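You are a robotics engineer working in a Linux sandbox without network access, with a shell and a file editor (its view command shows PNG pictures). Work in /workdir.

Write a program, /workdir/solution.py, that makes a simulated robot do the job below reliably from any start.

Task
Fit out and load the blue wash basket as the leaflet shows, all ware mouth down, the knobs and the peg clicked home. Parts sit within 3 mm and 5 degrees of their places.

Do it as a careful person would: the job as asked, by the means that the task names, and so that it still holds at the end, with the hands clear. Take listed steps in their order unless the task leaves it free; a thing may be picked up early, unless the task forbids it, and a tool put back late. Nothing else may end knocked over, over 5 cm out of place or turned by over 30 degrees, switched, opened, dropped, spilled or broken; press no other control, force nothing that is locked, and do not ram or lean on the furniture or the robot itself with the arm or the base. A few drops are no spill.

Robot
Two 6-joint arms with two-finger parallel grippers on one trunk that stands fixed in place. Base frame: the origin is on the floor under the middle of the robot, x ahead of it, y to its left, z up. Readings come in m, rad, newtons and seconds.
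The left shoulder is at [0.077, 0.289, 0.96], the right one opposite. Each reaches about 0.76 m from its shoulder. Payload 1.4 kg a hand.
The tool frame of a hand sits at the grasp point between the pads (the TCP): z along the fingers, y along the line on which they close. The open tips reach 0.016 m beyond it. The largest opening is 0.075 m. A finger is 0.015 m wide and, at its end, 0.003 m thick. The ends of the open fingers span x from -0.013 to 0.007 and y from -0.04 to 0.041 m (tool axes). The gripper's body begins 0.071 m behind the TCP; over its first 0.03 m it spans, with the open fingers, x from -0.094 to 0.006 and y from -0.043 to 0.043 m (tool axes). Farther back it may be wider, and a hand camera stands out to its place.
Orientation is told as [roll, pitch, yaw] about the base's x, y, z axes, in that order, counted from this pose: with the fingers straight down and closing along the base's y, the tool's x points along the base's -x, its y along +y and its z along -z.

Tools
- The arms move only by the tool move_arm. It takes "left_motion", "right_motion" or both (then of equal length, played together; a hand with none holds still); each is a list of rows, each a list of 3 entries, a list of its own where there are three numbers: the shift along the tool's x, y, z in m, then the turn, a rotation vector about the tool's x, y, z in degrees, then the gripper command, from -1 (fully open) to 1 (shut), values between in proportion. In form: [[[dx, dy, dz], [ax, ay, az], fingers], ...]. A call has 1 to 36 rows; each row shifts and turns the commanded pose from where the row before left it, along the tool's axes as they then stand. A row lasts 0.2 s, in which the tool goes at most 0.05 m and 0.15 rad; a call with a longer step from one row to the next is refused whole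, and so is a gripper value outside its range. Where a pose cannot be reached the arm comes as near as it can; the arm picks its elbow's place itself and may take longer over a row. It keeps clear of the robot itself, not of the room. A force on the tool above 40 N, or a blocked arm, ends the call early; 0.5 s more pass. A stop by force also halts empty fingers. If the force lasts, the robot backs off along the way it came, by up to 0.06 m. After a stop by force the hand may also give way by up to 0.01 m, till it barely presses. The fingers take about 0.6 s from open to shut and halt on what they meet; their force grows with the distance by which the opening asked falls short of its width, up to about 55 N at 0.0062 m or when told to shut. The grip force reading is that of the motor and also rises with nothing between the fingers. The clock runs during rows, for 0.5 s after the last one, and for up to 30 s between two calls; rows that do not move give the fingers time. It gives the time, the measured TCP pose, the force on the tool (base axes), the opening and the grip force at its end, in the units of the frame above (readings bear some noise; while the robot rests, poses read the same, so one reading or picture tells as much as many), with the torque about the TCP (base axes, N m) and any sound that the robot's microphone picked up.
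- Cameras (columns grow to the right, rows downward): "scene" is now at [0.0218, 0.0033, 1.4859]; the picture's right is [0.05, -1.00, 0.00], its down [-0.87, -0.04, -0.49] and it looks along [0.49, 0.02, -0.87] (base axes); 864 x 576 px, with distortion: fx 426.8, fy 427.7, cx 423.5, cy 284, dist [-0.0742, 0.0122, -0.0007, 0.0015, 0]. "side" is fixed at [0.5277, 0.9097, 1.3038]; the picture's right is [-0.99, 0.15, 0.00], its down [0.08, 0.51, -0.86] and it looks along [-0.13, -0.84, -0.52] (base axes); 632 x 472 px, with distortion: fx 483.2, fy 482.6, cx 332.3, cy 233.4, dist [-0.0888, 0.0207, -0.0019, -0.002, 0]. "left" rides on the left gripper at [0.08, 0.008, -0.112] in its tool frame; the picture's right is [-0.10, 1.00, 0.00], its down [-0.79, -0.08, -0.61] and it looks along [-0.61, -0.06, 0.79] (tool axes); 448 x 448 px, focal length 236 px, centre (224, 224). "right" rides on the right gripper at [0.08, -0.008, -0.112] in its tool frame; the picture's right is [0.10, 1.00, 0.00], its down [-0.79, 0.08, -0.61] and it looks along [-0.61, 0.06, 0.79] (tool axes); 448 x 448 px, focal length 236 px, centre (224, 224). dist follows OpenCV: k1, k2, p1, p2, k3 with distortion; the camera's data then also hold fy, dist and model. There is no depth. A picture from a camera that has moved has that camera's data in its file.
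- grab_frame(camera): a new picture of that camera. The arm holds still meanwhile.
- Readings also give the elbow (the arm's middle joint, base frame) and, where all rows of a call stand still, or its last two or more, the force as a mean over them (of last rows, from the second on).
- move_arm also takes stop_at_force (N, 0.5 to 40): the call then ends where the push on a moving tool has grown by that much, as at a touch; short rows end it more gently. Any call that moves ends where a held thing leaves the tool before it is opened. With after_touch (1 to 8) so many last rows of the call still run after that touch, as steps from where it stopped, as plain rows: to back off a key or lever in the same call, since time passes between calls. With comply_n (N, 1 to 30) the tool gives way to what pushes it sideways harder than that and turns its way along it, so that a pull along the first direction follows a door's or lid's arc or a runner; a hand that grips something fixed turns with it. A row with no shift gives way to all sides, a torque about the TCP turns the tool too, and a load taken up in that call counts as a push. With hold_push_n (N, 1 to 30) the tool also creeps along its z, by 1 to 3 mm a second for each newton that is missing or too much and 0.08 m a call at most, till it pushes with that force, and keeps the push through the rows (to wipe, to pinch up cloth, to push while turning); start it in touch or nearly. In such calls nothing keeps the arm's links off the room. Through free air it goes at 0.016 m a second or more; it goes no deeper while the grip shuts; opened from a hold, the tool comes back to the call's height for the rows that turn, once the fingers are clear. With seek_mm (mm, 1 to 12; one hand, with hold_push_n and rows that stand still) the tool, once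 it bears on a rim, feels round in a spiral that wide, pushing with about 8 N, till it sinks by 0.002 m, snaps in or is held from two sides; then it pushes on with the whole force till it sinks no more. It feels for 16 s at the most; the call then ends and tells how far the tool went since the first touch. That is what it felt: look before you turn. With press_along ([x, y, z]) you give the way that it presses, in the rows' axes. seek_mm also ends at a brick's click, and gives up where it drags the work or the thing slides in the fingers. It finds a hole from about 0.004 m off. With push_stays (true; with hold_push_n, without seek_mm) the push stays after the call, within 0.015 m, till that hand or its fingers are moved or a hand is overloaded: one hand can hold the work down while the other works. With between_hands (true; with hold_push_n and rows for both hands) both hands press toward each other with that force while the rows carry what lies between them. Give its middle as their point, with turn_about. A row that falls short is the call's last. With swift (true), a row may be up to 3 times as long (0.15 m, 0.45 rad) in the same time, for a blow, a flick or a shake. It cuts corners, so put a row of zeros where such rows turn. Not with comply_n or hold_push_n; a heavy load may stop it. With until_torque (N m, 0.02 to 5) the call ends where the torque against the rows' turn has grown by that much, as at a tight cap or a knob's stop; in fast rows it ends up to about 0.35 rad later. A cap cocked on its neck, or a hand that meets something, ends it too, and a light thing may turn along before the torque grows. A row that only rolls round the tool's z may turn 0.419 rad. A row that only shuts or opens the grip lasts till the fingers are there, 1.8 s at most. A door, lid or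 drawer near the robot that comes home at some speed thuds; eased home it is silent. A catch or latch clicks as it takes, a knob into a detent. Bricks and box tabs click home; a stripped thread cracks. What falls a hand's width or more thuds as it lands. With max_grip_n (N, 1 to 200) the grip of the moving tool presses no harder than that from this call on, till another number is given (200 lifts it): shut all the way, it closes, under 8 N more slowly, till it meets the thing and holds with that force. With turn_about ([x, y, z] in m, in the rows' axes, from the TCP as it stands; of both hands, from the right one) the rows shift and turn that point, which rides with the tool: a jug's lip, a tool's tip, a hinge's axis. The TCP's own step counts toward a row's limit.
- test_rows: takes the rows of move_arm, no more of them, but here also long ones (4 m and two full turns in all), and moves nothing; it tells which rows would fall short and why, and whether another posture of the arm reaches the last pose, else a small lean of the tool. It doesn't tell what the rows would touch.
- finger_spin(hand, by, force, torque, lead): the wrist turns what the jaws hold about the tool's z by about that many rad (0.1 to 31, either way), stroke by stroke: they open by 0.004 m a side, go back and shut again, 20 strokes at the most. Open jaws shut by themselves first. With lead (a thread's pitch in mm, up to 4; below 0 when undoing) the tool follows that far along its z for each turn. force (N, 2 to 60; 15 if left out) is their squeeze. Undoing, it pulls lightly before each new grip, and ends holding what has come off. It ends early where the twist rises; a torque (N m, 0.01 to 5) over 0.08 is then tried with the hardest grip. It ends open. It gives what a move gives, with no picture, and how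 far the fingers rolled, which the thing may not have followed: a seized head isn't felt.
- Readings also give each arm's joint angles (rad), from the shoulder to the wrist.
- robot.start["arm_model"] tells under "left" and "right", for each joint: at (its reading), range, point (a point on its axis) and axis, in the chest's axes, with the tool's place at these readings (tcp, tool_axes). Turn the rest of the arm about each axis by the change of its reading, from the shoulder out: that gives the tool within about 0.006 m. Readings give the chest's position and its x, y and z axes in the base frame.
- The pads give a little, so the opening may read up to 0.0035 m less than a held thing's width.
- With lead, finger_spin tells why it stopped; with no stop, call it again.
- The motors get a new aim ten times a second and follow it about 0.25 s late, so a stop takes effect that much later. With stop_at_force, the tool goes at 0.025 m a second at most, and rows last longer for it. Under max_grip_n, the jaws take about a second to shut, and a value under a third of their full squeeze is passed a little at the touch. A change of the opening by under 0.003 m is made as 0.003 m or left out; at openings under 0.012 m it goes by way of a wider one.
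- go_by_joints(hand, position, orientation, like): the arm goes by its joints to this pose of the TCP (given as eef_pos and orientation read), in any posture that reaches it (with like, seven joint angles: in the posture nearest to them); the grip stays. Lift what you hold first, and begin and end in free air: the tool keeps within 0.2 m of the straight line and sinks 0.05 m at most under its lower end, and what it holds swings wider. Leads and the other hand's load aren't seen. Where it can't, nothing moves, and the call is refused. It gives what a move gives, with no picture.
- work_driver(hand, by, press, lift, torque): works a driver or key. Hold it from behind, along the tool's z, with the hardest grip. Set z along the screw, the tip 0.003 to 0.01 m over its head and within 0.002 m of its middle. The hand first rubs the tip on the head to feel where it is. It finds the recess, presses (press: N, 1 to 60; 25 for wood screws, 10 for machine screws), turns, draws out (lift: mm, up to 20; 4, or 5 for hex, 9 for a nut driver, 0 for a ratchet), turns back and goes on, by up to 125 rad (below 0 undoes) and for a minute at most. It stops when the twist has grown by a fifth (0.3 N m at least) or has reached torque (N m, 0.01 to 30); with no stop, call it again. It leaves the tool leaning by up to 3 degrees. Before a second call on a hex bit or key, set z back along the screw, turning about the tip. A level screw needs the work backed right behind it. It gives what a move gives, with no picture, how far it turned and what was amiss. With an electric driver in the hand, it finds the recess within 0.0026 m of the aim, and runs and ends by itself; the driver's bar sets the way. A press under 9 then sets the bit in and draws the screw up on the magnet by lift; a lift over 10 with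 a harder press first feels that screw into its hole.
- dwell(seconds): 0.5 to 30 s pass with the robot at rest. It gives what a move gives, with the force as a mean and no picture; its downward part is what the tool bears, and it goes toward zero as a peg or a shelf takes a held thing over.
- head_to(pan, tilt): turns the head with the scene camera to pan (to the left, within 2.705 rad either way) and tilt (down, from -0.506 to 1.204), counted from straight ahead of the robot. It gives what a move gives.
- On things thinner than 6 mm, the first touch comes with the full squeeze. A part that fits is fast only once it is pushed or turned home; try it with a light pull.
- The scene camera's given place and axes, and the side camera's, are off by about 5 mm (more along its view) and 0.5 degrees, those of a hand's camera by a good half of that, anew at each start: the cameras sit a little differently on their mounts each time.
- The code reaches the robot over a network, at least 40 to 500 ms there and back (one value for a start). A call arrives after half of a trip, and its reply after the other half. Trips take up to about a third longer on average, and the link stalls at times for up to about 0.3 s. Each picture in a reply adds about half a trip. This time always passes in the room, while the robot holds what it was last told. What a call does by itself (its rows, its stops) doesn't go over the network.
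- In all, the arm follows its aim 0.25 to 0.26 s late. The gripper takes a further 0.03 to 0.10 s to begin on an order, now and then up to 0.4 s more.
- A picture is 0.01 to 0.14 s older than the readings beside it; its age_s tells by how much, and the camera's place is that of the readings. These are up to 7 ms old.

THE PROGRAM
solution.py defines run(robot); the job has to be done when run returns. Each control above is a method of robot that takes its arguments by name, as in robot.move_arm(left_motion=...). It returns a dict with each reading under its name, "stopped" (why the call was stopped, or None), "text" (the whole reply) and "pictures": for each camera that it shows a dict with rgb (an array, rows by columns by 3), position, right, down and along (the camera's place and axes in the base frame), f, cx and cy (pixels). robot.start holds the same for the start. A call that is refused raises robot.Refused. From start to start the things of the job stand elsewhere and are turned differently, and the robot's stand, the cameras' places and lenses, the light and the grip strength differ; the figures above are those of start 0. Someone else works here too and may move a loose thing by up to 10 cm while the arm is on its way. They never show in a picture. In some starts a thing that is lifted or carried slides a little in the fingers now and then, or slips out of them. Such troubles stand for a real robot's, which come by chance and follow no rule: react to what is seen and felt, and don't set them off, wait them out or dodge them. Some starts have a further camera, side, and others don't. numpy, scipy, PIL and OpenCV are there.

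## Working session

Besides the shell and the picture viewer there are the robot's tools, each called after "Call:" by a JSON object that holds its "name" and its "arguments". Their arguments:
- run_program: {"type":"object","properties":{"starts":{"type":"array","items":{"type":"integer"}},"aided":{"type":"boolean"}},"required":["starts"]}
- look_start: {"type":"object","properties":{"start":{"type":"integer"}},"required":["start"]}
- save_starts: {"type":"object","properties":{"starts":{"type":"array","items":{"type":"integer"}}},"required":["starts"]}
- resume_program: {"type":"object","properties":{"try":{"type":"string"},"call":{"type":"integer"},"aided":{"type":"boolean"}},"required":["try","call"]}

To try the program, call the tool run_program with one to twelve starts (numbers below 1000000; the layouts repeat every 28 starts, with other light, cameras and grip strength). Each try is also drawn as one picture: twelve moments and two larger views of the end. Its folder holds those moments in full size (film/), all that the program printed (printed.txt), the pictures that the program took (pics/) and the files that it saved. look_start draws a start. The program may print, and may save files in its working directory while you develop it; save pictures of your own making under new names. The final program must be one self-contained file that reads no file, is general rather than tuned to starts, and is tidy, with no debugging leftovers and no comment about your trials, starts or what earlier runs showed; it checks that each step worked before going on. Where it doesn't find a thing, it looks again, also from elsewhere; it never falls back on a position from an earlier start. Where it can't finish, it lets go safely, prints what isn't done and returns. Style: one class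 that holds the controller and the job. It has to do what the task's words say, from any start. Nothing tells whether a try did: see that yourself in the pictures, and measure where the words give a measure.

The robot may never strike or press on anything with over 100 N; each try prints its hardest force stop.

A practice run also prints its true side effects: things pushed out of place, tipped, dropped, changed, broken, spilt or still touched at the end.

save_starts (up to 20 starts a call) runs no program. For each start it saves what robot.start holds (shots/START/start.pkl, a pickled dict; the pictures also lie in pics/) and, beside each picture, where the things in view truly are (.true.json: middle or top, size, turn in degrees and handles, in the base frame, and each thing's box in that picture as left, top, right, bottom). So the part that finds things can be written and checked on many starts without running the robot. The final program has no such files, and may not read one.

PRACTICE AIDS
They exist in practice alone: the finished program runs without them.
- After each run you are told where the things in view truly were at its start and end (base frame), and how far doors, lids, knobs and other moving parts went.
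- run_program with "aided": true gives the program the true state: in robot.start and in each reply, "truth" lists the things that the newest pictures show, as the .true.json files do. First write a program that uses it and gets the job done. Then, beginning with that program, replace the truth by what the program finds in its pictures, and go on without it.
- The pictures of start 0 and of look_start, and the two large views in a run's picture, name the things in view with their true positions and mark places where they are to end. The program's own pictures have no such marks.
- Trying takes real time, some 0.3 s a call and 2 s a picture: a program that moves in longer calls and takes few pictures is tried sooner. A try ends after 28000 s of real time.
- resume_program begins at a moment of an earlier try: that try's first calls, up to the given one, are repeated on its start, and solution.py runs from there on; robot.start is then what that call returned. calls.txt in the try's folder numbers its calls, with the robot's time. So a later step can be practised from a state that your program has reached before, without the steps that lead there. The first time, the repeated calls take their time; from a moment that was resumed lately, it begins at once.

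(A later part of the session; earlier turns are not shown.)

```bash
cd /workdir && cat src/i_*.py
```

```text
    # ------------------------------------------------------------ bringing the basket within reach

    def basket_room(self, poses):
        """For each pose of the basket, its gap from the trays and, less room for fingers, from the loose parts."""
        points = np.vstack([apply(B, BASKET_FOOT) for B in poses])
        room = np.minimum(distance(points, self.trays), distance(points + 0.008 * UP, self.loose_things()) - 0.012)
        return room.reshape(len(poses), -1).min(1)

    def basket_spot(self, turns, wish):
        """The place nearest to the wished one where the basket has room in each of those turns."""
        tray = self.trays[0][1][:3, 3]
        spots = [np.array([x, y, TABLE]) for x in np.arange(max(tray[0] - 0.127, 0.4), tray[0] - 0.01, 0.01)
                 for y in np.arange(tray[1] + 0.24, tray[1] + 0.37, 0.005)]
        room = np.min([self.basket_room([pose(spot, rz(turn)) for spot in spots]) for turn in turns], axis=0)
        return spots[np.argmin(np.linalg.norm((spots - wish)[:, :2], axis=1) - 12 * np.minimum(room, 0.009))]

    def basket_route(self, goal):
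        """Poses that lead the basket to the goal, by way of a place with room to turn if it needs one."""
        B = self.basket()
        route = level_path(B, goal)
        if self.basket_room(route).min() < min(0.004, self.basket_room([B, goal]).min() - 0.001):
            spot = self.basket_spot([yaw_of(T) for T in route[::2]], (B + goal)[:3, 3] / 2)
            stops = [B, pose(spot, B[:3, :3]), pose(spot, goal[:3, :3]), goal]
            route = [T for a, b in zip(stops, stops[1:]) for T in level_path(a, b)]
        return route

    def drag_basket(self, hand, route):
        """Takes the basket by the wall that leads farthest along the route, and slides it that far."""
        B, choices = self.basket(), []
        others = self.bounds + self.fixtures + self.things(*[part for part in self.parts if part.frame == "basket"])
        for G, opening in BASKET_GRASPS:
            if self.raised(hand, B @ G, HOVER, 0) is None or self.posture_cost(hand, B @ G) > 3:
                continue
            costs = np.array([self.posture_cost(hand, T @ G) for T in route])
            costs[gaps(self.spheres(hand, [T @ G for T in route], opening), others) < 0.01] = np.inf
            n = np.argmax(np.r_[costs, np.inf] > 3)
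            if n and gaps(self.spheres(hand, [B @ G], opening), self.obstacles())[0] > 0.003:
                choices.append((n - 0.3 * costs[:n].mean() + 1.5 * G[2, 0] - 20 * G[2, 3], n, G, opening))
        if not choices:
            return False
        _, n, G, opening = max(choices, key=lambda choice: choice[0])
        self.set_fingers(hand, opening)
        if not self.travel(hand, shifted(B @ G, HOVER * UP)) or not self.sight_basket(self.look(hand)):
            return self.find_basket_again(hand)
        if np.linalg.norm((self.basket() - B)[:3, 3]) > 0.01:
            return True
        self.glide(hand, shifted(self.basket() @ G, 0.025 * UP))
        if self.glide(hand, self.basket() @ G):
            self.set_fingers(hand, 0, max_grip_n=45)
            self.drive(hand, [self.joints(hand, shifted(T @ G, 0.001 * UP)) for T in route[:n]], free=False)
            self.move_basket_estimate(self.tool(hand) @ inv(G))
            self.relax(hand)
            self.set_fingers(hand, opening)
        self.back_off(hand)
        return (self.sight_basket(self.look_at(hand, self.basket()[:3, 3] + 0.02 * UP, 0.25))
                or self.find_basket_again(hand))

    def arrange_basket(self):
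        """Slides the basket to where both hands reach all of it, its socket toward the robot."""
        goal = pose(self.basket_spot([-np.pi / 2], np.array([0.25, 0, TABLE])), rz(-np.pi / 2))
        for _ in range(7):
            if self.basket_near(goal, 0.012, 6) or not any(
                    self.drag_basket(hand, self.basket_route(goal)) for hand in SIDE if self.arms[hand].looks):
                break
        self.arranged = self.basket()

    def basket_near(self, T, shift, degrees):
        off = to_vector(inv(T) @ self.basket())
        return np.linalg.norm(off[:2]) < shift and abs(off[5]) < rad(degrees)

    # ------------------------------------------------------------ picking and placing

    def relax(self, hand):
        """Takes the push off whatever the hand bears on."""
        arm = self.arms[hand]
        self.send(hand, [forward(hand, arm.q + arm.lag.mean(0))] * 2)

    def back_off(self, hand, height=HOVER):
        top = self.raised(hand, self.tool(hand), height)
        if top is None or not self.glide(hand, top, free=False):
            self.send(hand, [shifted(self.read_pose(hand), height * share * UP) for share in (0.3, 0.6, 1, 1)])

    def approach(self, move):
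        """Brings the open hand over the part and measures it from there. Tells whether it lies as planned."""
        hand, part, planned = move.hand, move.part, self.pose_of(move.part)
        for attempt in range(3):
            before = self.pose_of(part)
            top = self.raised(hand, before @ move.grip, HOVER)
            if top is None or not (self.glide if attempt else self.travel)(hand, top):
                return False
            view = self.look(hand)
            if part.frame == "basket" and not self.sight_basket(view):
                self.find_basket_again(hand)
                return False
            if not self.sight_part(view, part, doubt([0.002, 0.002, 0.0012], [0.003, 0.003, 0.01], before)):
                part.examined = False
                return False
            if np.linalg.norm((self.pose_of(part) - before)[:3, 3]) < 0.005:
                break
        error = (self.pose_of(part) - planned)[:3, 3] * [1, 1, 0]
        if np.linalg.norm(error) < 0.015 and len(part.tried) == 1:
            for other in self.neighbours(part, 0.25):
                other.T = shifted(other.T, 0.7 * error)
        return np.linalg.norm(error) < 0.02

    def grip(self, move):
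        """Closes the hand on the part. Tells whether it holds it."""
        hand, part, opening = move.hand, move.part, move.width + move.part.kind.leeway + 0.002
        self.set_fingers(hand, opening)
        if not self.approach(move):
            return False
        move.origin, move.clicks = self.pose_of(part), self.clicks
        goal = move.origin @ move.grip
        above = shifted(goal, 0.022 * unit(UP - goal[2, 1] * goal[:3, 1]))
        reached = (self.settle(hand, above, PAD[None], 0.0012) and self.reply[hand + "_wrist_force"][2] < 5
                   and self.glide(hand, goal, 0.008))
        if reached and abs((self.tool(hand) - goal)[2, 3]) > 0.003:
            reached = self.glide(hand, goal, 0.008, free=False) and (self.tool(hand) - goal)[2, 3] < 0.007
        if reached and self.close_on(hand, part, move.grip, move.width):
            return True
        self.set_fingers(hand, opening)
        self.glide(hand, above, free=False)
        self.back_off(hand, 0.03)
        part.examined, part.upset = False, True
        return False

    def close_on(self, hand, part, G, width):
        """Shuts the fingers. If they halt at about that width, the part is theirs, in the grasp G."""
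        self.set_fingers(hand, 0, max_grip_n=part.kind.squeeze)
        if not max(0.0014, width - 0.008) < self.opening(hand) < width + 0.005:
            return False
        self.set_pose(part, self.pose_of(part), hand)
        part.T[1, 3], part.width = inv(G)[1, 3], self.opening(hand)
        part.covariance = part.covariance + doubt([0.001, 0.0007, 0.001], 0.03 if part.kind.round else 0.004, part.T)
        return True

    def check_hold(self, hand, view=None):
        """Measures how the part sits in the fingers, given a view. If it is gone, it is to be looked for below."""
        part = self.held(hand)
        if self.opening(hand) > max(0.0014, part.width - 0.006):
            if view:
                self.sight_part(view, part, doubt(0.0003, 0.008 if part.kind.round else 0.002, part.T))
            return True
        self.set_pose(part, self.at_rest(part, self.pose_of(part)))
        part.examined, part.upset = False, True
        self.set_fingers(hand, 0.03)
        return False

    def observe(self, move):
        """Measures the part in the hand and the basket, by the hand's own camera and from aside by the other's."""
        hand, part = move.hand, move.part
        view = self.look(hand)
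        if not self.check_hold(hand, view):
            return False
        if move.target.frame == "table":
            return True
        sighted = part.kind is not GRID and self.sight_basket(view)
        second = self.watch(OTHER[hand], part)
        return second and self.sight_part(second, part, doubt([0.0008, 0.0002, 0.001], [0.002, 0.012, 0.002], part.T),
                                          LOOK_NOISE if sighted else doubt(0.003, 0.01)) or sighted

    def goal(self, move, height, aside=(0, 0)):
        """The tool's pose that holds the part so high above its target."""
        return shifted(self.pose_of(move.target) @ move.spin @ inv(move.part.T), [*aside, height])

    def offsets(self, move):
        """How far the feet of the held part are from where they are to rest."""
        feet = move.part.kind.feet
        return apply(self.pose_of(move.part), feet) - apply(self.pose_of(move.target) @ move.spin, feet)

    def line_up(self, move, height, within, aside=(0, 0)):
        return self.settle(move.hand, self.goal(move, height, aside), apply(move.part.T, move.part.kind.feet), within)

    def way_to_hold(self, move, T, staging):
        return self.holds(move.hand, move.part, T, (inv(move.part.T), move.width), 0.3,
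                          staging and self.may_lean(move.part, T))

    def let_down(self, move, start, end, aside=(0, 0)):
        """Lowers the held part along its target's plumb line, with care from the height start to the height end."""
        return (self.glide(move.hand, self.goal(move, start, aside), 0.004, free=False)
                and self.creep(move.hand, self.goal(move, end, aside), apply(move.part.T, move.part.kind.feet).mean(0)))

    def carry(self, move, height):
        """Brings the held part over its target, and again if it or the basket is then seen to have shifted."""
        hand, part, target = move.hand, move.part, move.target
        for _ in range(3):
            cost, move.spin = self.way_to_hold(move, self.pose_of(target), target.place is None)
            if cost > BLOCKED + 18 or not self.travel(hand, self.goal(move, height)):
                return False
            before = self.goal(move, height)
            if self.observe(move):
                change = to_vector(inv(before) @ self.goal(move, height))
                if np.linalg.norm(change[:3]) < 0.012 and np.linalg.norm(change[3:]) < rad(5):
                    return True
            elif not (self.held(hand) and self.find_basket_again(hand)):
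                return False
        return False

    def swing_peg(self, move):
        """Turns the peg in a light grip, by its pin against the holder, till it points along the fingers."""
        hand, part, deeper, gain = move.hand, move.part, -0.002, 0
        for _ in range(7):
            tilt = grip_tilt(inv(part.T))
            if PUSH_TILTS[0] < tilt < PUSH_TILTS[1]:
                return True
            if gain < 5:
                self.locate_holder(hand)
                deeper = min(deeper + 0.002, 0.002)
            path = self.stroke(hand, part.T)[1]
            if path is None:
                return False
            path, way = [shifted(T, -deeper * UP) for T in path], unit((path[1] - path[0])[:3, 3])
            if not (self.travel(hand, shifted(path[0], 0.03 * UP)) and self.settle(hand, path[0], PAD[None], 0.002)):
                return False
            self.set_fingers(hand, 0, max_grip_n=1)
            self.push(hand, path[1:], part.T[:3, 3], np.outer(np.minimum(0.5 * np.arange(len(path)), 1.3), way))
            for force in (2.0, 2.7, 3.4):
                _say('   S', (path[-1] - self.tool(hand))[:3, 3] * 1e3, way, self.reply[hand + '_wrist_force'], self.reply[hand + '_finger_force'])
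                if (path[-1] - self.tool(hand))[:3, 3] @ way < 0.0015:
                    break
                self.push(hand, path[-1:], part.T[:3, 3], [force * way])
            self.glide(hand, shifted(path[-1], 0.03 * UP - 0.01 * way), 0.007, free=False)
            self.set_fingers(hand, 0, max_grip_n=PEG.squeeze)
            view = self.look(hand)
            self.refit_held(view, part, np.arange(tilt + 4, max(-10, tilt - 80), -8))
            if not self.check_hold(hand, view):
                return False
            gain = tilt - grip_tilt(inv(part.T))
        return False

    def hand_over(self, move):
        """Passes a divider that is held by its edges to the other hand, which takes it by its faces."""
        giver, taker, part = move.hand, OTHER[move.hand], move.part
        _, T, G = self.meeting(giver, part, part.T, move.target.place)
        if T is None:
            return False
        self.set_fingers(taker, 0.032)
        if not (self.travel(giver, T @ inv(part.T)) and self.check_hold(giver, self.look(giver))
                and self.travel(taker, self.pose_of(part) @ G @ pose(-0.11 * UP))):
            return False
        for back in (0.06, 0.03):
            reached = self.glide(taker, self.pose_of(part) @ G @ pose(-back * UP))
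            self.sight_part(self.look(taker), part, NO_DOUBT, doubt(0.004, 0.02))
        taken = reached and self.glide(taker, self.pose_of(part) @ G, 0.008) and self.close_on(taker, part, G, 0.003)
        if taken:
            move.hand, move.grip, move.width = taker, G, 0.003
            part.covariance = doubt([0.003, 0.0003, 0.003], [0.005, 0.04, 0.005], part.T)
        idle = OTHER[move.hand]
        self.set_fingers(idle, 0.056)
        self.glide(idle, self.tool(idle) @ pose(-0.07 * UP), free=False)
        self.park(idle)
        return self.check_hold(move.hand) and taken

    def lower_ware(self, move):
        """Lets a cup down into its cell and sets it on the middle of it."""
        hand, entry = move.hand, move.part.kind.entry
        if not (self.line_up(move, entry + 0.004, 0.0025) and self.glide(hand, self.goal(move, 0.014), 0.008, free=False)
                and self.check_hold(hand) and self.offsets(move)[0, 2] < 0.022):
            return False
        self.sight_basket(self.look(hand))
        for _ in range(3):
            self.let_down(move, 0.008, 0)
            off = self.offsets(move)[0]
            if np.linalg.norm(off[:2]) < 0.0013 and off[2] < 0.005:
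                break
            self.glide(hand, self.goal(move, 0.015), free=False)
        else:
            self.let_down(move, 0.008, 0)
        return True

    def thread(self, move):
        """Feels the part into its guides, into its socket or onto its studs, and takes it home."""
        hand, kind, jams = move.hand, move.part.kind, 0
        for attempt, aside in enumerate(POKES):
            if not (self.line_up(move, kind.entry + 0.012, 0.002, aside) and (attempt % 3 or self.observe(move))
                    and self.let_down(move, kind.entry + 0.007, kind.entry - 0.005, aside)):
                return False
            if self.offsets(move)[:, 2].max() > kind.entry - 0.004:
                self.press(hand, self.tool(hand), apply(move.part.T, kind.feet).mean(0), [1, 2, 3, 3])
            if not self.observe(move):
                return False
            off = self.offsets(move)
            depth, astray = kind.entry - off[:, 2].max(), np.abs(off[:, :2]).max()
            if depth > 0.0028 and astray < 0.0035 or kind is PEG and depth > 0.0006 and astray < 0.002:
                if self.take_home(move):
                    return True
                jams += kind in PUSH_FITS
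            self.glide(hand, self.goal(move, kind.entry + 0.013, aside), free=False)
            if jams == 3:
                break
        return False

    def take_home(self, move):
        """Lets a threaded part down to its seat. A peg or knob is pushed till it clicks."""
        hand, part, force = move.hand, move.part, 0
        if part.kind not in PUSH_FITS:
            self.glide(hand, self.goal(move, -0.006), 0.006, free=False)
            self.relax(hand)
            return self.offsets(move)[:, 2].max() < 0.007
        seat = shifted(self.tool(hand), -self.offsets(move)[0, 2] * UP)
        for most in (22, 29, 36):
            if self.clicks > move.clicks or self.reply[hand + "_wrist_force"][2] > 32 or self.reply["stopped"]:
                break
            self.press(hand, seat, part.T[:3, 3], np.linspace(force, most, 7)[1:])
            force = most
        self.press(hand, self.tool(hand), part.T[:3, 3], [force / 2, 3])
        self.relax(hand)
        part.clicked = self.clicks > move.clicks
        return part.clicked

    def lift(self, move):
        """Draws the held part up, a leaning divider set upright first. If it is caught, it is put back and let go."""
        hand, part, start = move.hand, move.part, self.tool(move.hand)
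        if part.width < 0.01 and abs(start[2, 1]) > 0.08:
            foot = apply(self.pose_of(part), part.kind.feet).mean(0)
            roll = to_pose([0, 0, 0, *np.arcsin(start[2, 1]) * unit(np.cross(UP, start[:3, 1]))])
            self.glide(hand, shifted(roll @ shifted(start, -foot), foot + 0.002 * UP), 0.008, free=False)
        height = self.tool(hand)[2, 3] + HOVER
        self.back_off(hand)
        if self.tool(hand)[2, 3] < height - 0.009 and self.reply[hand + "_wrist_force"][2] < -3 and self.check_hold(hand):
            self.glide(hand, start, 0.008, free=False)
            self.let_go(move)
        return self.held(hand) and self.check_hold(hand, self.look(hand))

    def put(self, move):
        """Lifts the held part, carries it to its target and seats it there."""
        kind, seating = move.part.kind, move.target.place is not None
        if not (self.lift(move)
                and (not seating or kind is not PEG or self.swing_peg(move))
                and (not seating or kind not in DIVIDERS or move.width < 0.01 or self.hand_over(move))
                and self.carry(move, 0.016 + (kind.entry if move.target.frame == "basket" else 0.008))):
            return False
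        if kind in WARE and move.target.frame == "basket":
            return self.lower_ware(move)
        return self.thread(move) if seating else self.let_down(move, 0.007, -0.002)

    def set_aside(self, move):
        """Sets the held part down at a free place, or where it was taken from, when it cannot go to its target."""
        stages = self.stages(move.part, False) + self.stages(move.part, True) * (move.part.kind is PEG or move.part.fallen)
        places = [(self.way_to_hold(move, T, True)[0], T) for T in stages + [move.origin]]
        for cost, T in sorted(places, key=lambda place: place[0])[:3]:
            move.target = self.stage_at(T)
            if self.check_hold(move.hand) and cost < BLOCKED and self.put(move):
                self.let_go(move)
            if not self.held(move.hand):
                return
        self.put_down(move.hand)

    def put_down(self, hand):
        """Lowers the held part onto whatever is under it, and lets it go."""
        part = self.held(hand)
        points, solids = apply(self.pose_of(part), part.kind.surface), self.obstacles(part)
        drop = next(d for d in count(0, 0.002) if distance(points - d * UP, solids).min() < 0.002)
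        self.glide(hand, shifted(self.tool(hand), -drop * UP), free=False)
        self.let_go(Record(hand=hand, part=part, width=part.width))

    def let_go(self, move):
        self.set_pose(move.part, self.pose_of(move.part))
        self.set_fingers(move.hand, move.width + move.part.kind.leeway)
        self.back_off(move.hand)
        move.part.examined = False

    def check_place(self, part, place, hand):
        """Measures where a part has come to rest in the basket, and tells whether that is its place."""
        kind, sightings = part.kind, 0
        wanted = min((place @ spin for spin in kind.spins), key=lambda T: np.linalg.norm(T - part.T))
        if kind in WARE:
            part.T, part.covariance = pose([*part.T[:2, 3], place[2, 3]]), doubt([0.002, 0.002, 0.0003], 0.008)
        else:
            part.T = shifted(wanted, (part.T - place)[2, 3] * UP * (kind.round and not part.clicked))
            part.covariance = doubt([0.0002 if kind in DIVIDERS else 0.001, 0.0006, 0.003], [0.008, 0.03, 0.005])
        for yaw in () if part.clicked else (-35, 35, 0):
            view = self.look_at(hand, self.pose_of(part)[:3, 3], 0.2 if kind.round else 0.28, yaw,
                                0 if kind in WARE else 20, part)
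            if self.sight_basket(view):
                sightings += self.sight_part(view, part, NO_DOUBT)
            else:
                self.find_basket_again(hand)
            if sightings == 2 or sightings and kind in WARE and np.linalg.norm((part.T - place)[:2, 3]) < 0.001:
                break
        off = apply(part.T, kind.feet) - apply(wanted, kind.feet)
        allowed = min(0.0016 + 0.00025 * len(part.tried), 0.0026) if kind in WARE else 0.003
        part.examined = part.clicked or sightings > 0
        seated = np.linalg.norm(off[:, :2], axis=1).max() < allowed and off[:, 2].max() < 0.005 and kind not in PUSH_FITS
        part.place = place if part.clicked or sightings and seated else None
        return part.place is not None

    # ------------------------------------------------------------ the job

    def open_places(self, kind):
        """The empty places for that kind, the farthest from the right hand first."""
        places = [T for T in kind.places if not any(part.place is T for part in self.parts)]
        return sorted(places, key=lambda T: -np.linalg.norm((self.basket() @ T)[:2, 3] - [0.06, -0.3]))

    def next_move(self, kind):
        """The move that goes toward filling an open place, first of all with a part that is in the basket."""
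        loose, places = [part for part in self.of_kind(kind) if part.place is None and part.examined], self.open_places(kind)
        loose = [part for part in loose if part.frame == "basket"] or loose
        for part, place in product(loose, places):
            if np.linalg.norm((self.pose_of(part) - self.basket() @ place)[:2, 3]) < 0.025:
                return self.plan([part], place)
        return self.plan(loose, places[0]) if loose else None

    def take_stock(self, kind):
        """Settles how each part lies that is in doubt, and looks for those of that kind that are missed."""
        for _ in range(4):
            for part in sorted(self.parts, key=lambda part: not part.upset):
                if not part.examined:
                    self.examine(part)
            if len(self.of_kind(kind)) == len(kind.places):
                break
            self.search(kind)

    def fit_one(self, kind):
        """One move toward filling the next open place of that kind. Tells whether it is worth going on."""
        self.take_stock(kind)
        if not self.basket_near(self.arranged, 0.03, 12):
            self.arrange_basket()
        move = self.next_move(kind)
        if move is None:
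            return False
        move.part.tried.append(move.way)
        if not self.grip(move):
            return True
        move.part.stagings += move.target.place is None
        off = self.offsets(move)[0]
        threaded = kind in PUSH_FITS and np.linalg.norm(off[:2]) < 0.004 and off[2] < kind.entry - 0.002
        if threaded and move.target.place is not None and self.take_home(move) or self.put(move):
            self.let_go(move)
            if move.target.place is not None:
                self.check_place(move.part, move.target.place, move.hand)
        elif self.held(move.hand):
            self.set_aside(move)
        return True

    def do_step(self, kind):
        for _ in range(3 * len(kind.places) + 8):
            if not self.open_places(kind) or self.basket_misses > 2 or not self.fit_one(kind):
                break
        return not self.open_places(kind)

    def inspect(self):
        """Checks all the ware once more before the grid covers it, and puts right what has shifted."""
        for part in self.placed(*WARE):
            self.check_place(part, part.place, "right")
        return all(self.do_step(kind) for kind in WARE)

    def prepare(self):
        if not (self.survey() and self.calibrate("left")):
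            return False
        self.align_with_head("left")
        self.arrange_basket()
        if not self.calibrate("right"):
            return False
        self.locate_holder("right")
        return True

    def work(self):
        return self.prepare() and all((kind is not GRID or self.inspect()) and self.do_step(kind) for kind in STEPS)

    def run(self):
        try:
            self.work()
        except (self.robot.Refused, np.linalg.LinAlgError) as error:
            print("Stopped early:", error)
        for hand in sorted(SIDE, key=lambda hand: not self.held(hand)):
            if self.held(hand):
                self.put_down(hand)
            self.park(hand)
        for kind in STEPS:
            if self.open_places(kind):
                print(f"Not done: {len(self.open_places(kind))} x {kind.name}")


def run(robot):
    BasketLoader(robot).run()
```

```bash
cd /workdir && cat src/h_*.py
```

```text
    # ------------------------------------------------------------ looking

    def look(self, hand):
        """A picture from a hand, placed by the calibrated arm, with the fingers masked out."""
        arm = self.arms[hand]
        view = make_view(self.robot.grab_frame(camera=hand)["pictures"][hand])
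        self.take_joints(hand, inverse(hand, view.T @ inv(CAMERA_IN_TOOL[hand])))
        view.valid[300:] = 0
        view.T, fingers = arm.mount, finger_hulls(self.opening(hand))
        if len(arm.mounts) < 7 and self.opening(hand) > 0.07:
            fit = fit_edges(view, contrast(view, "dark"), lambda T: outline(view, fingers, T, 3),
                            np.eye(4), doubt(0.006, 1e-5), [24, 16, 10, 5, 3, 2], strong=8)
            if fit.score > 0.5:
                arm.mounts.append(arm.mount[:3, 3] - fit.T[:3, 3])
                view.T = arm.mount = pose(np.median(arm.mounts, axis=0), arm.mount[:3, :3])
        view = without(view, fingers, np.eye(4), 2)
        view.T, view.hand, view.doubt, other = self.tool(hand) @ arm.mount, hand, NO_DOUBT, OTHER[hand]
        view = without(view, finger_hulls(self.opening(other)), self.tool(other), 2)
        return without_spheres(view, self.other_arm(hand)[FINGER_SPHERES:])

    def watch(self, hand, part):
        """A picture of a part at the basket from aside, by the hand that is idle; None if the basket is not made out."""
        arm, point = self.arms[hand], self.pose_of(part)[:3, 3]
        if arm.watching is not None and np.linalg.norm(point - arm.watching) < 0.05:
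            view = self.look(hand)
        else:
            self.set_fingers(hand, FULL_OPENING)
            view = self.look_at(hand, 0.6 * point + 0.4 * self.basket()[:3, 3], 0.26 if part.kind.round else 0.31,
                                0, 22, part, aside=True)
            arm.watching = point
        fit = self.match_basket(view)
        if fit is None:
            arm.watching = None
            return None
        if np.linalg.norm((fit.T - self.basket())[:3, 3]) > 0.012 and self.sight_basket(view):
            fit.T = self.basket()
        view.T = self.basket() @ inv(fit.T) @ view.T
        return view

    def look_at(self, hand, point, away, yaw=0.0, tilt=0.0, part=None, aside=False):
        """Brings a hand's camera to a clear view of the point, as near to the wished one as it can, and looks.

        A view from aside leaves the other hand where it is, and crosses that hand's line of sight.
        """
        azimuth, choices, other = np.arctan2(point[1] - 0.3 * SIDE[hand], point[0] - 0.06), [], OTHER[hand]
        screens = self.standing(part) + [(hand_shape(self.opening(other)), self.tool(other))]
        sight = unit(point - (self.tool(other) @ self.arms[other].mount)[:3, 3])
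        for more_yaw, lean, farther in product((0, 20, -20, 45, -45, 70, -70, 95, -95), (-10, 0, 10, 20, 30, 38),
                                               (1, 1.2, 1.5, 2)):
            turn = tool_axes(azimuth + rad(yaw + more_yaw), rad(lean))
            eye = point - turn @ [-0.39, 0, 0.92] * away * farther
            T = pose(eye - turn @ self.arms[hand].mount[:3, 3], turn)
            cost = 0.4 * self.posture_cost(hand, T) + abs(more_yaw) / 30 + abs(lean - tilt) / 15 + 4 * (farther - 1)
            if part and cost < np.inf:
                cost += 8 * hidden(eye, apply(self.pose_of(part), part.kind.surface) + 0.003 * UP, screens).mean()
            choices.append((cost + aside * 4 * (sight @ unit(point - eye)) ** 2, T))

        def clear(T):
            spheres = self.spheres(hand, [T], self.opening(hand), self.held(hand))
            return (gaps(spheres, self.obstacles(self.held(hand)))[0] > (0.02 if self.arms[hand].looks > 1 else 0.04)
                    and (not aside or sphere_gaps(spheres, self.other_arm(hand))[0] > ARM_GAP + 0.02))

        for T in islice((T for cost, T in sorted(choices, key=lambda choice: choice[0]) if cost < np.inf and clear(T)), 6):
            if self.travel(hand, T) or self.reply["stopped"]:
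                break
        return self.look(hand)

    def match_basket(self, view):
        """The basket's fit in a hand's view, or None."""
        B, solids = self.basket(), self.things()
        fit = fit_basket(view, B, doubt(0.004, 0.012), solids)
        if self.arms[view.hand].looks < 2 or fit.rim < 0.45 or fit.stray > 0.004:
            other = fit_basket(view, B, doubt(0.02, 0.08), solids, coarse=True)
            fit = other if other.score + other.rim - 9 * other.stray > fit.score + fit.rim - 9 * fit.stray + 0.05 else fit
        if not (fit.score + fit.rim > 0.55 and fit.rim > 0.25 and fit.count > 30 and fit.stray < 0.012):
            fit = Record(T=B, information=np.zeros((6, 6)))
        for grid in self.placed(GRID):
            lid = fit_part(view, GRID, fit.T @ grid.T, doubt(0.004, 0.012), 11, self.things(grid))
            if lid.score > 0.6 and lid.count > 60:
                information = np.linalg.inv(moved_doubt(lid.covariance + doubt(0.0004, 0.002), grid.T))
                step = np.linalg.solve(fit.information + information, information @ to_vector(inv(fit.T) @ lid.T @ inv(grid.T)))
                fit = Record(T=fit.T @ to_pose(step), information=fit.information + information)
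        view.doubt = np.linalg.inv(fit.information + np.linalg.inv(doubt(0.004, 0.012)))
        return fit if fit.information.any() else None

    def sight_basket(self, view):
        """Fits the basket in a hand's view and updates the arm's calibration and the basket's place by it."""
        hand, B, fit = view.hand, self.basket(), self.match_basket(view)
        arm = self.arms[hand]
        if fit is None:
            return False
        jump = to_vector(inv(B) @ fit.T)[[0, 1, 5]]
        if arm.looks > 3 or arm.looks and np.linalg.norm(jump[:2]) > 0.015:
            self.covariance[18:, 18:] += np.diag(np.square([0.0002, 0.0002, 0.001]) + 0.3 * jump[[1, 0, 2]] ** 2 + 0.3 * jump**2)
        seen = inv(self.tool(hand)) @ fit.T

        def misfit(state):
            return to_vector(inv(self.modelled_pose(hand, arm.q, state)) @ self.basket(state) @ inv(seen))

        noise = moved_doubt(np.linalg.inv(fit.information + np.eye(6)), seen) + LOOK_NOISE
        state = self.state
        for _ in range(3):
            error = misfit(state)
            H = np.array([misfit(state + 1e-5 * e) - error for e in np.eye(21)]).T / 1e-5
            gain = self.covariance @ H.T @ np.linalg.inv(H @ self.covariance @ H.T + noise)
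            state = self.state - gain @ (error + H @ (self.state - state))
        self.state, self.covariance = state, self.covariance - gain @ H @ self.covariance
        arm.local = to_pose(LOOK_NOISE @ np.linalg.solve(noise, misfit(state)))
        arm.looks, self.basket_misses = arm.looks + 1, 0
        view.T = self.tool(hand) @ arm.mount
        return True

    def sight_part(self, view, part, more_doubt, arm_doubt=NO_DOUBT):
        """Fits a part near where it is thought to be, and corrects its pose, and that of an arm that holds it, by that."""
        T, noise = self.pose_of(part), arm_doubt
        if part.frame not in ("table", view.hand):
            noise = noise + moved_doubt(view.doubt, inv(T) @ self.basket()) + doubt(0.0004, 0.002)
        if part.frame == view.hand and part.width < 0.01 or part.frame == OTHER[view.hand] and part.kind.round:
            loose = NO_DOUBT
        elif part.frame in SIDE:
            loose = doubt([0.006, 0.0005, 0.006], [0.01, 0.12, 0.01], part.T)
        elif part.frame == "basket" and part.kind not in WARE:
            loose = doubt([0.001, 0.001, 0.006], [0.01, 0.08, 0.01])
        else:
            loose = doubt([0.012, 0.012, 0], [0, 0, 0.12], T)
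        if part.kind is GRID and part.frame != view.hand:
            fit = track_grid(view, T, part.covariance + more_doubt + noise + 0.1 * loose, self.standing(part))
        else:
            fit = track_part(view, part.kind, T, part.covariance + more_doubt + noise, loose, self.standing(part))
        if fit.score < 0.35:
            return False
        pull, own = np.linalg.solve(fit.prior, to_vector(inv(T) @ fit.T)), fit.prior - noise
        step = own @ pull
        part.T = part.T @ to_pose(step)
        part.covariance = own - own @ np.linalg.solve(fit.prior + np.linalg.inv(fit.information + np.eye(6)), own)
        if part.frame in SIDE:
            part.covariance += doubt(0.4 * np.linalg.norm(step[:3]), 0.3 * np.linalg.norm(step[3:]))
            self.arms[part.frame].local = self.arms[part.frame].local @ part.T @ to_pose(arm_doubt @ pull) @ inv(part.T)
        return True

    def refit_held(self, view, part, tilts):
        """Finds which of those tilts a part has swung to in the fingers."""
        tool, fits = self.tool(part.frame), []
        for tilt in tilts:
            held = pose(part.T[:3, 3], ry(rad(tilt - grip_tilt(inv(part.T)))) @ part.T[:3, :3])
            fits.append(fit_part(view, part.kind, tool @ held, doubt([0.002, 0.0005, 0.002], [0.02, 0.1, 0.02], held), 11,
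                                 self.standing(part)))
        best = max(fits, key=lambda fit: fit.score * np.sqrt(fit.count) * (grip_tilt(inv(fit.T) @ tool) < tilts[0] + 4))
        _say('   R', [(round(grip_tilt(inv(f.T) @ self.tool(part.frame))), float(round(f.score, 2)), int(f.count)) for f in fits])
        part.T, part.covariance = inv(tool) @ best.T, best.covariance + doubt(0.0005, 0.02)
        _say('  swung', round(grip_tilt(inv(part.T))), part.T[:3, 3] * 1e3)

    def scene_views(self):
        """Views of the table from the head, with both hands out of the way."""
        for hand in SIDE:
            self.park(hand)
        for pan, tilt in ((0.1, 1.0), (-0.3, 0.95), (0.45, 0.95)):
            self.robot.head_to(pan=pan, tilt=tilt)
            yield make_view(self.robot.grab_frame(camera="scene")["pictures"]["scene"])

    def hand_views(self):
        """Views of the table from the hands, for what the head cannot see."""
        for hand, x, y in (("right", -0.15, 0), ("right", 0.03, -0.05), ("right", -0.08, 0.22), ("left", -0.08, 0.28),
                           ("left", -0.1, 0.55), ("left", 0.05, 0.55)):
            yield self.look_at(hand, apply(self.trays[0][1], [x, y, 0]), 0.3)

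    def on_table(self, points):
        if not self.trays:
            return (np.abs(points[..., 0] - self.basket()[0, 3]) < 0.27) & (np.abs(points[..., 1] - 0.08) < 0.6)
        x, y = (points - self.trays[0][1][:3, 3])[..., :2].T
        return (x > -0.265) & (x < np.where(y > 0.45, 0.2, 0.125)) & (y > -0.27) & (y < 0.85)

    def collect(self, view, kind, allowed, fallen=False):
        """Adds the parts of that kind that are missed and show in the view. Tells whether all are known now."""
        def unseen(points):
            return allowed(points) & (distance(points, [(KNOB.form, T) for T in self.mirages]) > 0.01)

        while len(self.of_kind(kind)) < len(kind.places):
            fits = find_part(view, kind, attitudes(kind, fallen), self.support, 0, unseen, self.standing(), fallen)
            if not fits or fits[0].rank < (0.33 if kind is KNOB else 0.15):
                return False
            T = fits[0].T
            part = Record(number=next(self.numbers), kind=kind, place=None, stagings=0, tried=[], clicked=False,
                          fallen=False, upset=False, examined=not fallen and kind is not KNOB)
            self.set_pose(part, self.at_rest(part, T) if part.examined else T)
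            part.covariance = doubt([0.005, 0.005, 0.001], [0.003, 0.003, 0.03], T)
            self.parts.append(part)
        return True

    def at_rest(self, part, T):
        """The pose T made level, and set on the surface under it."""
        return pose([*T[:2, 3], self.support(T[:3, 3]) + resting_height(part.kind, np.eye(3))], rz(yaw_of(T)))

    def of_kind(self, kind):
        return [part for part in self.parts if part.kind is kind]

    def placed(self, *kinds):
        return [part for part in self.parts if part.kind in kinds and part.place is not None]

    def survey(self):
        """Finds the basket, the parts and the trays that these stand on."""
        def by_the_ware(points):
            return np.linalg.norm(points[:, :2] - np.mean([T[:2, 3] for T in ware], axis=0), axis=1) < 0.145

        B = None
        for view in self.scene_views():
            B = find_basket(view) if B is None else B
            if B is None:
                continue
            self.state[18:] = [*B[:2, 3], yaw_of(B)]
            found = [self.collect(view, kind, self.on_table) for kind in (TASTING_CUP, MILK_POT, *DIVIDERS, GRID)]
            ware = [self.pose_of(part) for part in self.parts if part.kind in WARE]
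            if len(ware) >= 4:
                found.append(self.collect(view, SAUCE_POT, by_the_ware))
                self.place_trays()
                found += [self.collect(view, KNOB, self.on_table), self.collect(view, PEG, self.on_table, True)]
                if all(found):
                    break
        return len(self.trays) == 2

    def place_trays(self):
        """The ware stands in three rows of three on its tray, and the dividers side by side in their rack."""
        ware = np.array([self.pose_of(part)[:3, 3] for part in self.parts if part.kind in WARE])
        steps = (ware[:, None] - ware).reshape(-1, 3)
        steps = steps[np.abs(np.linalg.norm(steps, axis=1) - WARE_PITCH) < 0.012]
        turn = rz(np.median(wrap(np.arctan2(steps[:, 1], steps[:, 0]), np.pi / 2)) if len(steps) else 0)
        middle = turn @ np.median(ware @ turn, axis=0)
        self.trays = [(WARE_TRAY, pose([*middle[:2], TABLE], turn))]
        self.bounds = [STAND, (BACKDROP, pose([*middle[:2], TABLE]))]
        plates = [self.pose_of(part) for part in self.parts if part.kind in DIVIDERS]
        if plates:
            turn = rz(np.median([wrap(yaw_of(T) + np.pi / 2, np.pi) for T in plates]))
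            self.trays.append((RACK_TRAY, pose([*np.mean([T[:2, 3] for T in plates], axis=0), TABLE], turn)))
        self.fixtures = [(PEG_HOLDER, self.trays[0][1] @ pose(HOLDER_PLACE))] + [(RAILS, T) for _, T in self.trays[1:]]

    def locate_holder(self, hand):
        top = shifted(self.fixtures[0][1], HOLDER_TOP * UP)
        clearness, middle = find_ring(self.look_at(hand, top[:3, 3], 0.17), top, 0.02)
        _say(' holder', clearness, (middle - top[:3, 3]) * 1e3)
        if clearness > 20:
            self.fixtures[0] = (PEG_HOLDER, pose(middle - HOLDER_TOP * UP))

    def search(self, kind):
        """Looks for the missed parts of that kind, from the head and then from the hands."""
        return any(self.collect(view, kind, self.on_table, fallen=True)
                   for view in chain(self.scene_views(), self.hand_views()))

    def find_basket_again(self, hand):
        """Looks for the basket after it was not where it was thought to be."""
        self.basket_misses += 1
        for view in self.scene_views():
            B = find_basket(view, self.basket())
            if B is not None:
                self.move_basket_estimate(B)
                if self.sight_basket(self.look_at(OTHER[hand] if self.held(hand) else hand, B[:3, 3], 0.27)):
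                    return True
        return False

    def move_basket_estimate(self, B):
        self.state[18:] = [*B[:2, 3], yaw_of(B)]
        self.covariance[18:, 18:] += np.diag(np.square([0.01, 0.01, 0.05]))

    def calibrate(self, hand):
        """Learns how an arm's readings are off, from views of the basket in different postures."""
        self.set_fingers(hand, FULL_OPENING)
        for yaw, tilt in ((0, 15), (60, 0), (-60, 10), (0, -5), (0, 32), (30, 10), (-30, 20)):
            view = self.look_at(hand, self.basket()[:3, 3] + 0.02 * UP, 0.27, yaw, tilt)
            if not self.sight_basket(view):
                self.find_basket_again(hand)
            if self.arms[hand].looks >= 5:
                return True
        return self.arms[hand].looks >= 3

    def align_with_head(self, hand):
        """Shifts a freshly calibrated arm's frame onto the head's, in case the basket was moved meanwhile."""
        B = find_basket(next(self.scene_views()), self.basket())
        shift = np.zeros(2) if B is None else (B - self.basket())[:2, 3]
        if np.linalg.norm(shift) > 0.006:
            self.errors(hand)[1][:2] += shift
            self.state[18:20] += shift
            self.calibrate(hand)

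    def likeliest_fit(self, part, views):
        """The fit of a part near its last known place that agrees best with two views and rests on something; or None."""
        kind, point, solids = part.kind, self.pose_of(part)[:3, 3], self.standing(part)
        guesses = [T for T in (self.pose_of(part), *(self.basket() @ place for place in self.open_places(kind)))
                   if np.linalg.norm((T[:3, 3] - point)[:2]) < 0.04]
        best = (0.9, None)
        for lift, (first, second) in product((0, 0.013, 0.038, 0.025, 0.055, 0.072), (views, views[::-1])):
            if first is views[0] and (best[0] > 1.6 or lift and distance(point[None], solids)[0] > 0.04 + kind.corners.max()):
                break
            fits = find_part(first, kind, any_attitudes(kind, self.pose_of(part)), self.support, lift,
                             lambda points: np.linalg.norm((points - point)[:, :2], axis=1) < 0.06 + lift / 2, solids, True)
            for fit in fits + [fit_part(first, kind, T, doubt(0.004, turn), 11, solids)
                               for T in guesses for turn in (0.01, 0.1) if not lift]:
                other = fit_part(second, kind, fit.T, fit.covariance + 3 * LOOK_NOISE, 11, solids)
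                fit = fit_part(first, kind, other.T, other.covariance + 3 * LOOK_NOISE, 5, solids)
                points = apply(other.T, kind.surface)
                lowest = points[points[:, 2].argmin()]
                gap = min(distance(points, self.obstacles(part)).min(), lowest[2] - self.support(lowest))
                score = sum(f.score * colour_share(view, kind, f) * min(1, f.count / 20) for view, f in ((first, fit), (second, other)))
                score += 0.04 * (other.T[2, 2] > 0.97 and kind is not PEG) - 0.5 * (not -0.007 < gap < 0.013)
                _say('    f', lift, round(score, 2), fit.count, other.count, round(gap, 3), other.T[:3, 3] * 1e3, other.T[:3, 2] * 100) if globals().get('_FITS') else None
                best = (score, other) if score > best[0] else best
        part.note = '%.2f lift %.0f' % (best[0], lift * 1e3)
        return best[1]

    def examine(self, part):
        """Looks at a part from two sides to settle where and how it lies. Forgets it if it is not there."""
        kind, point = part.kind, self.pose_of(part)[:3, 3]
        hand = "left" if point[1] > 0.03 else "right"
        self.set_fingers(hand, FULL_OPENING)
        views = []
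        for yaw in (-40, 40):
            views.append(self.look_at(hand, point, 0.14 + 2 * kind.corners.max() ** 1.2, yaw, 0, part))
            if part.frame == "basket":
                self.sight_basket(views[-1])
        fit = self.likeliest_fit(part, views)
        if fit is None:
            self.parts.remove(part)
            self.mirages += [pose(point)] * (not part.tried)
            return False
        T, part.covariance, part.examined = fit.T, fit.covariance, True
        if T[2, 2] > 0.98 and abs(self.at_rest(part, T)[2, 3] - T[2, 3]) < 0.005:
            T = self.at_rest(part, T)
            part.covariance = doubt([0.002, 0.002, 0.0005], [0.008, 0.008, 0.02])
        if kind is KNOB and T[2, 2] > 0.9:
            hole = sum(find_ring(view, T @ pose(0.009 * UP), 0.002)[0] for view in views)
            part.note += ' hole %.0f' % hole
            T = T @ pose(turn=rx(np.pi * (hole > 16)))
        self.set_pose(part, T)
        for other in self.neighbours(part, 0.18 if part.upset else 0.13):
            sighted = [self.sight_part(view, other, doubt([0.003, 0.003, 0], 0, other.T)) for view in views]
            other.examined = any(sighted) or not part.upset
        part.upset = False
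        return True

    def neighbours(self, part, within):
        return [other for other in self.parts if other.frame == "table" and other.examined and other is not part
                and np.linalg.norm((other.T - self.pose_of(part))[:3, 3]) < within]
```

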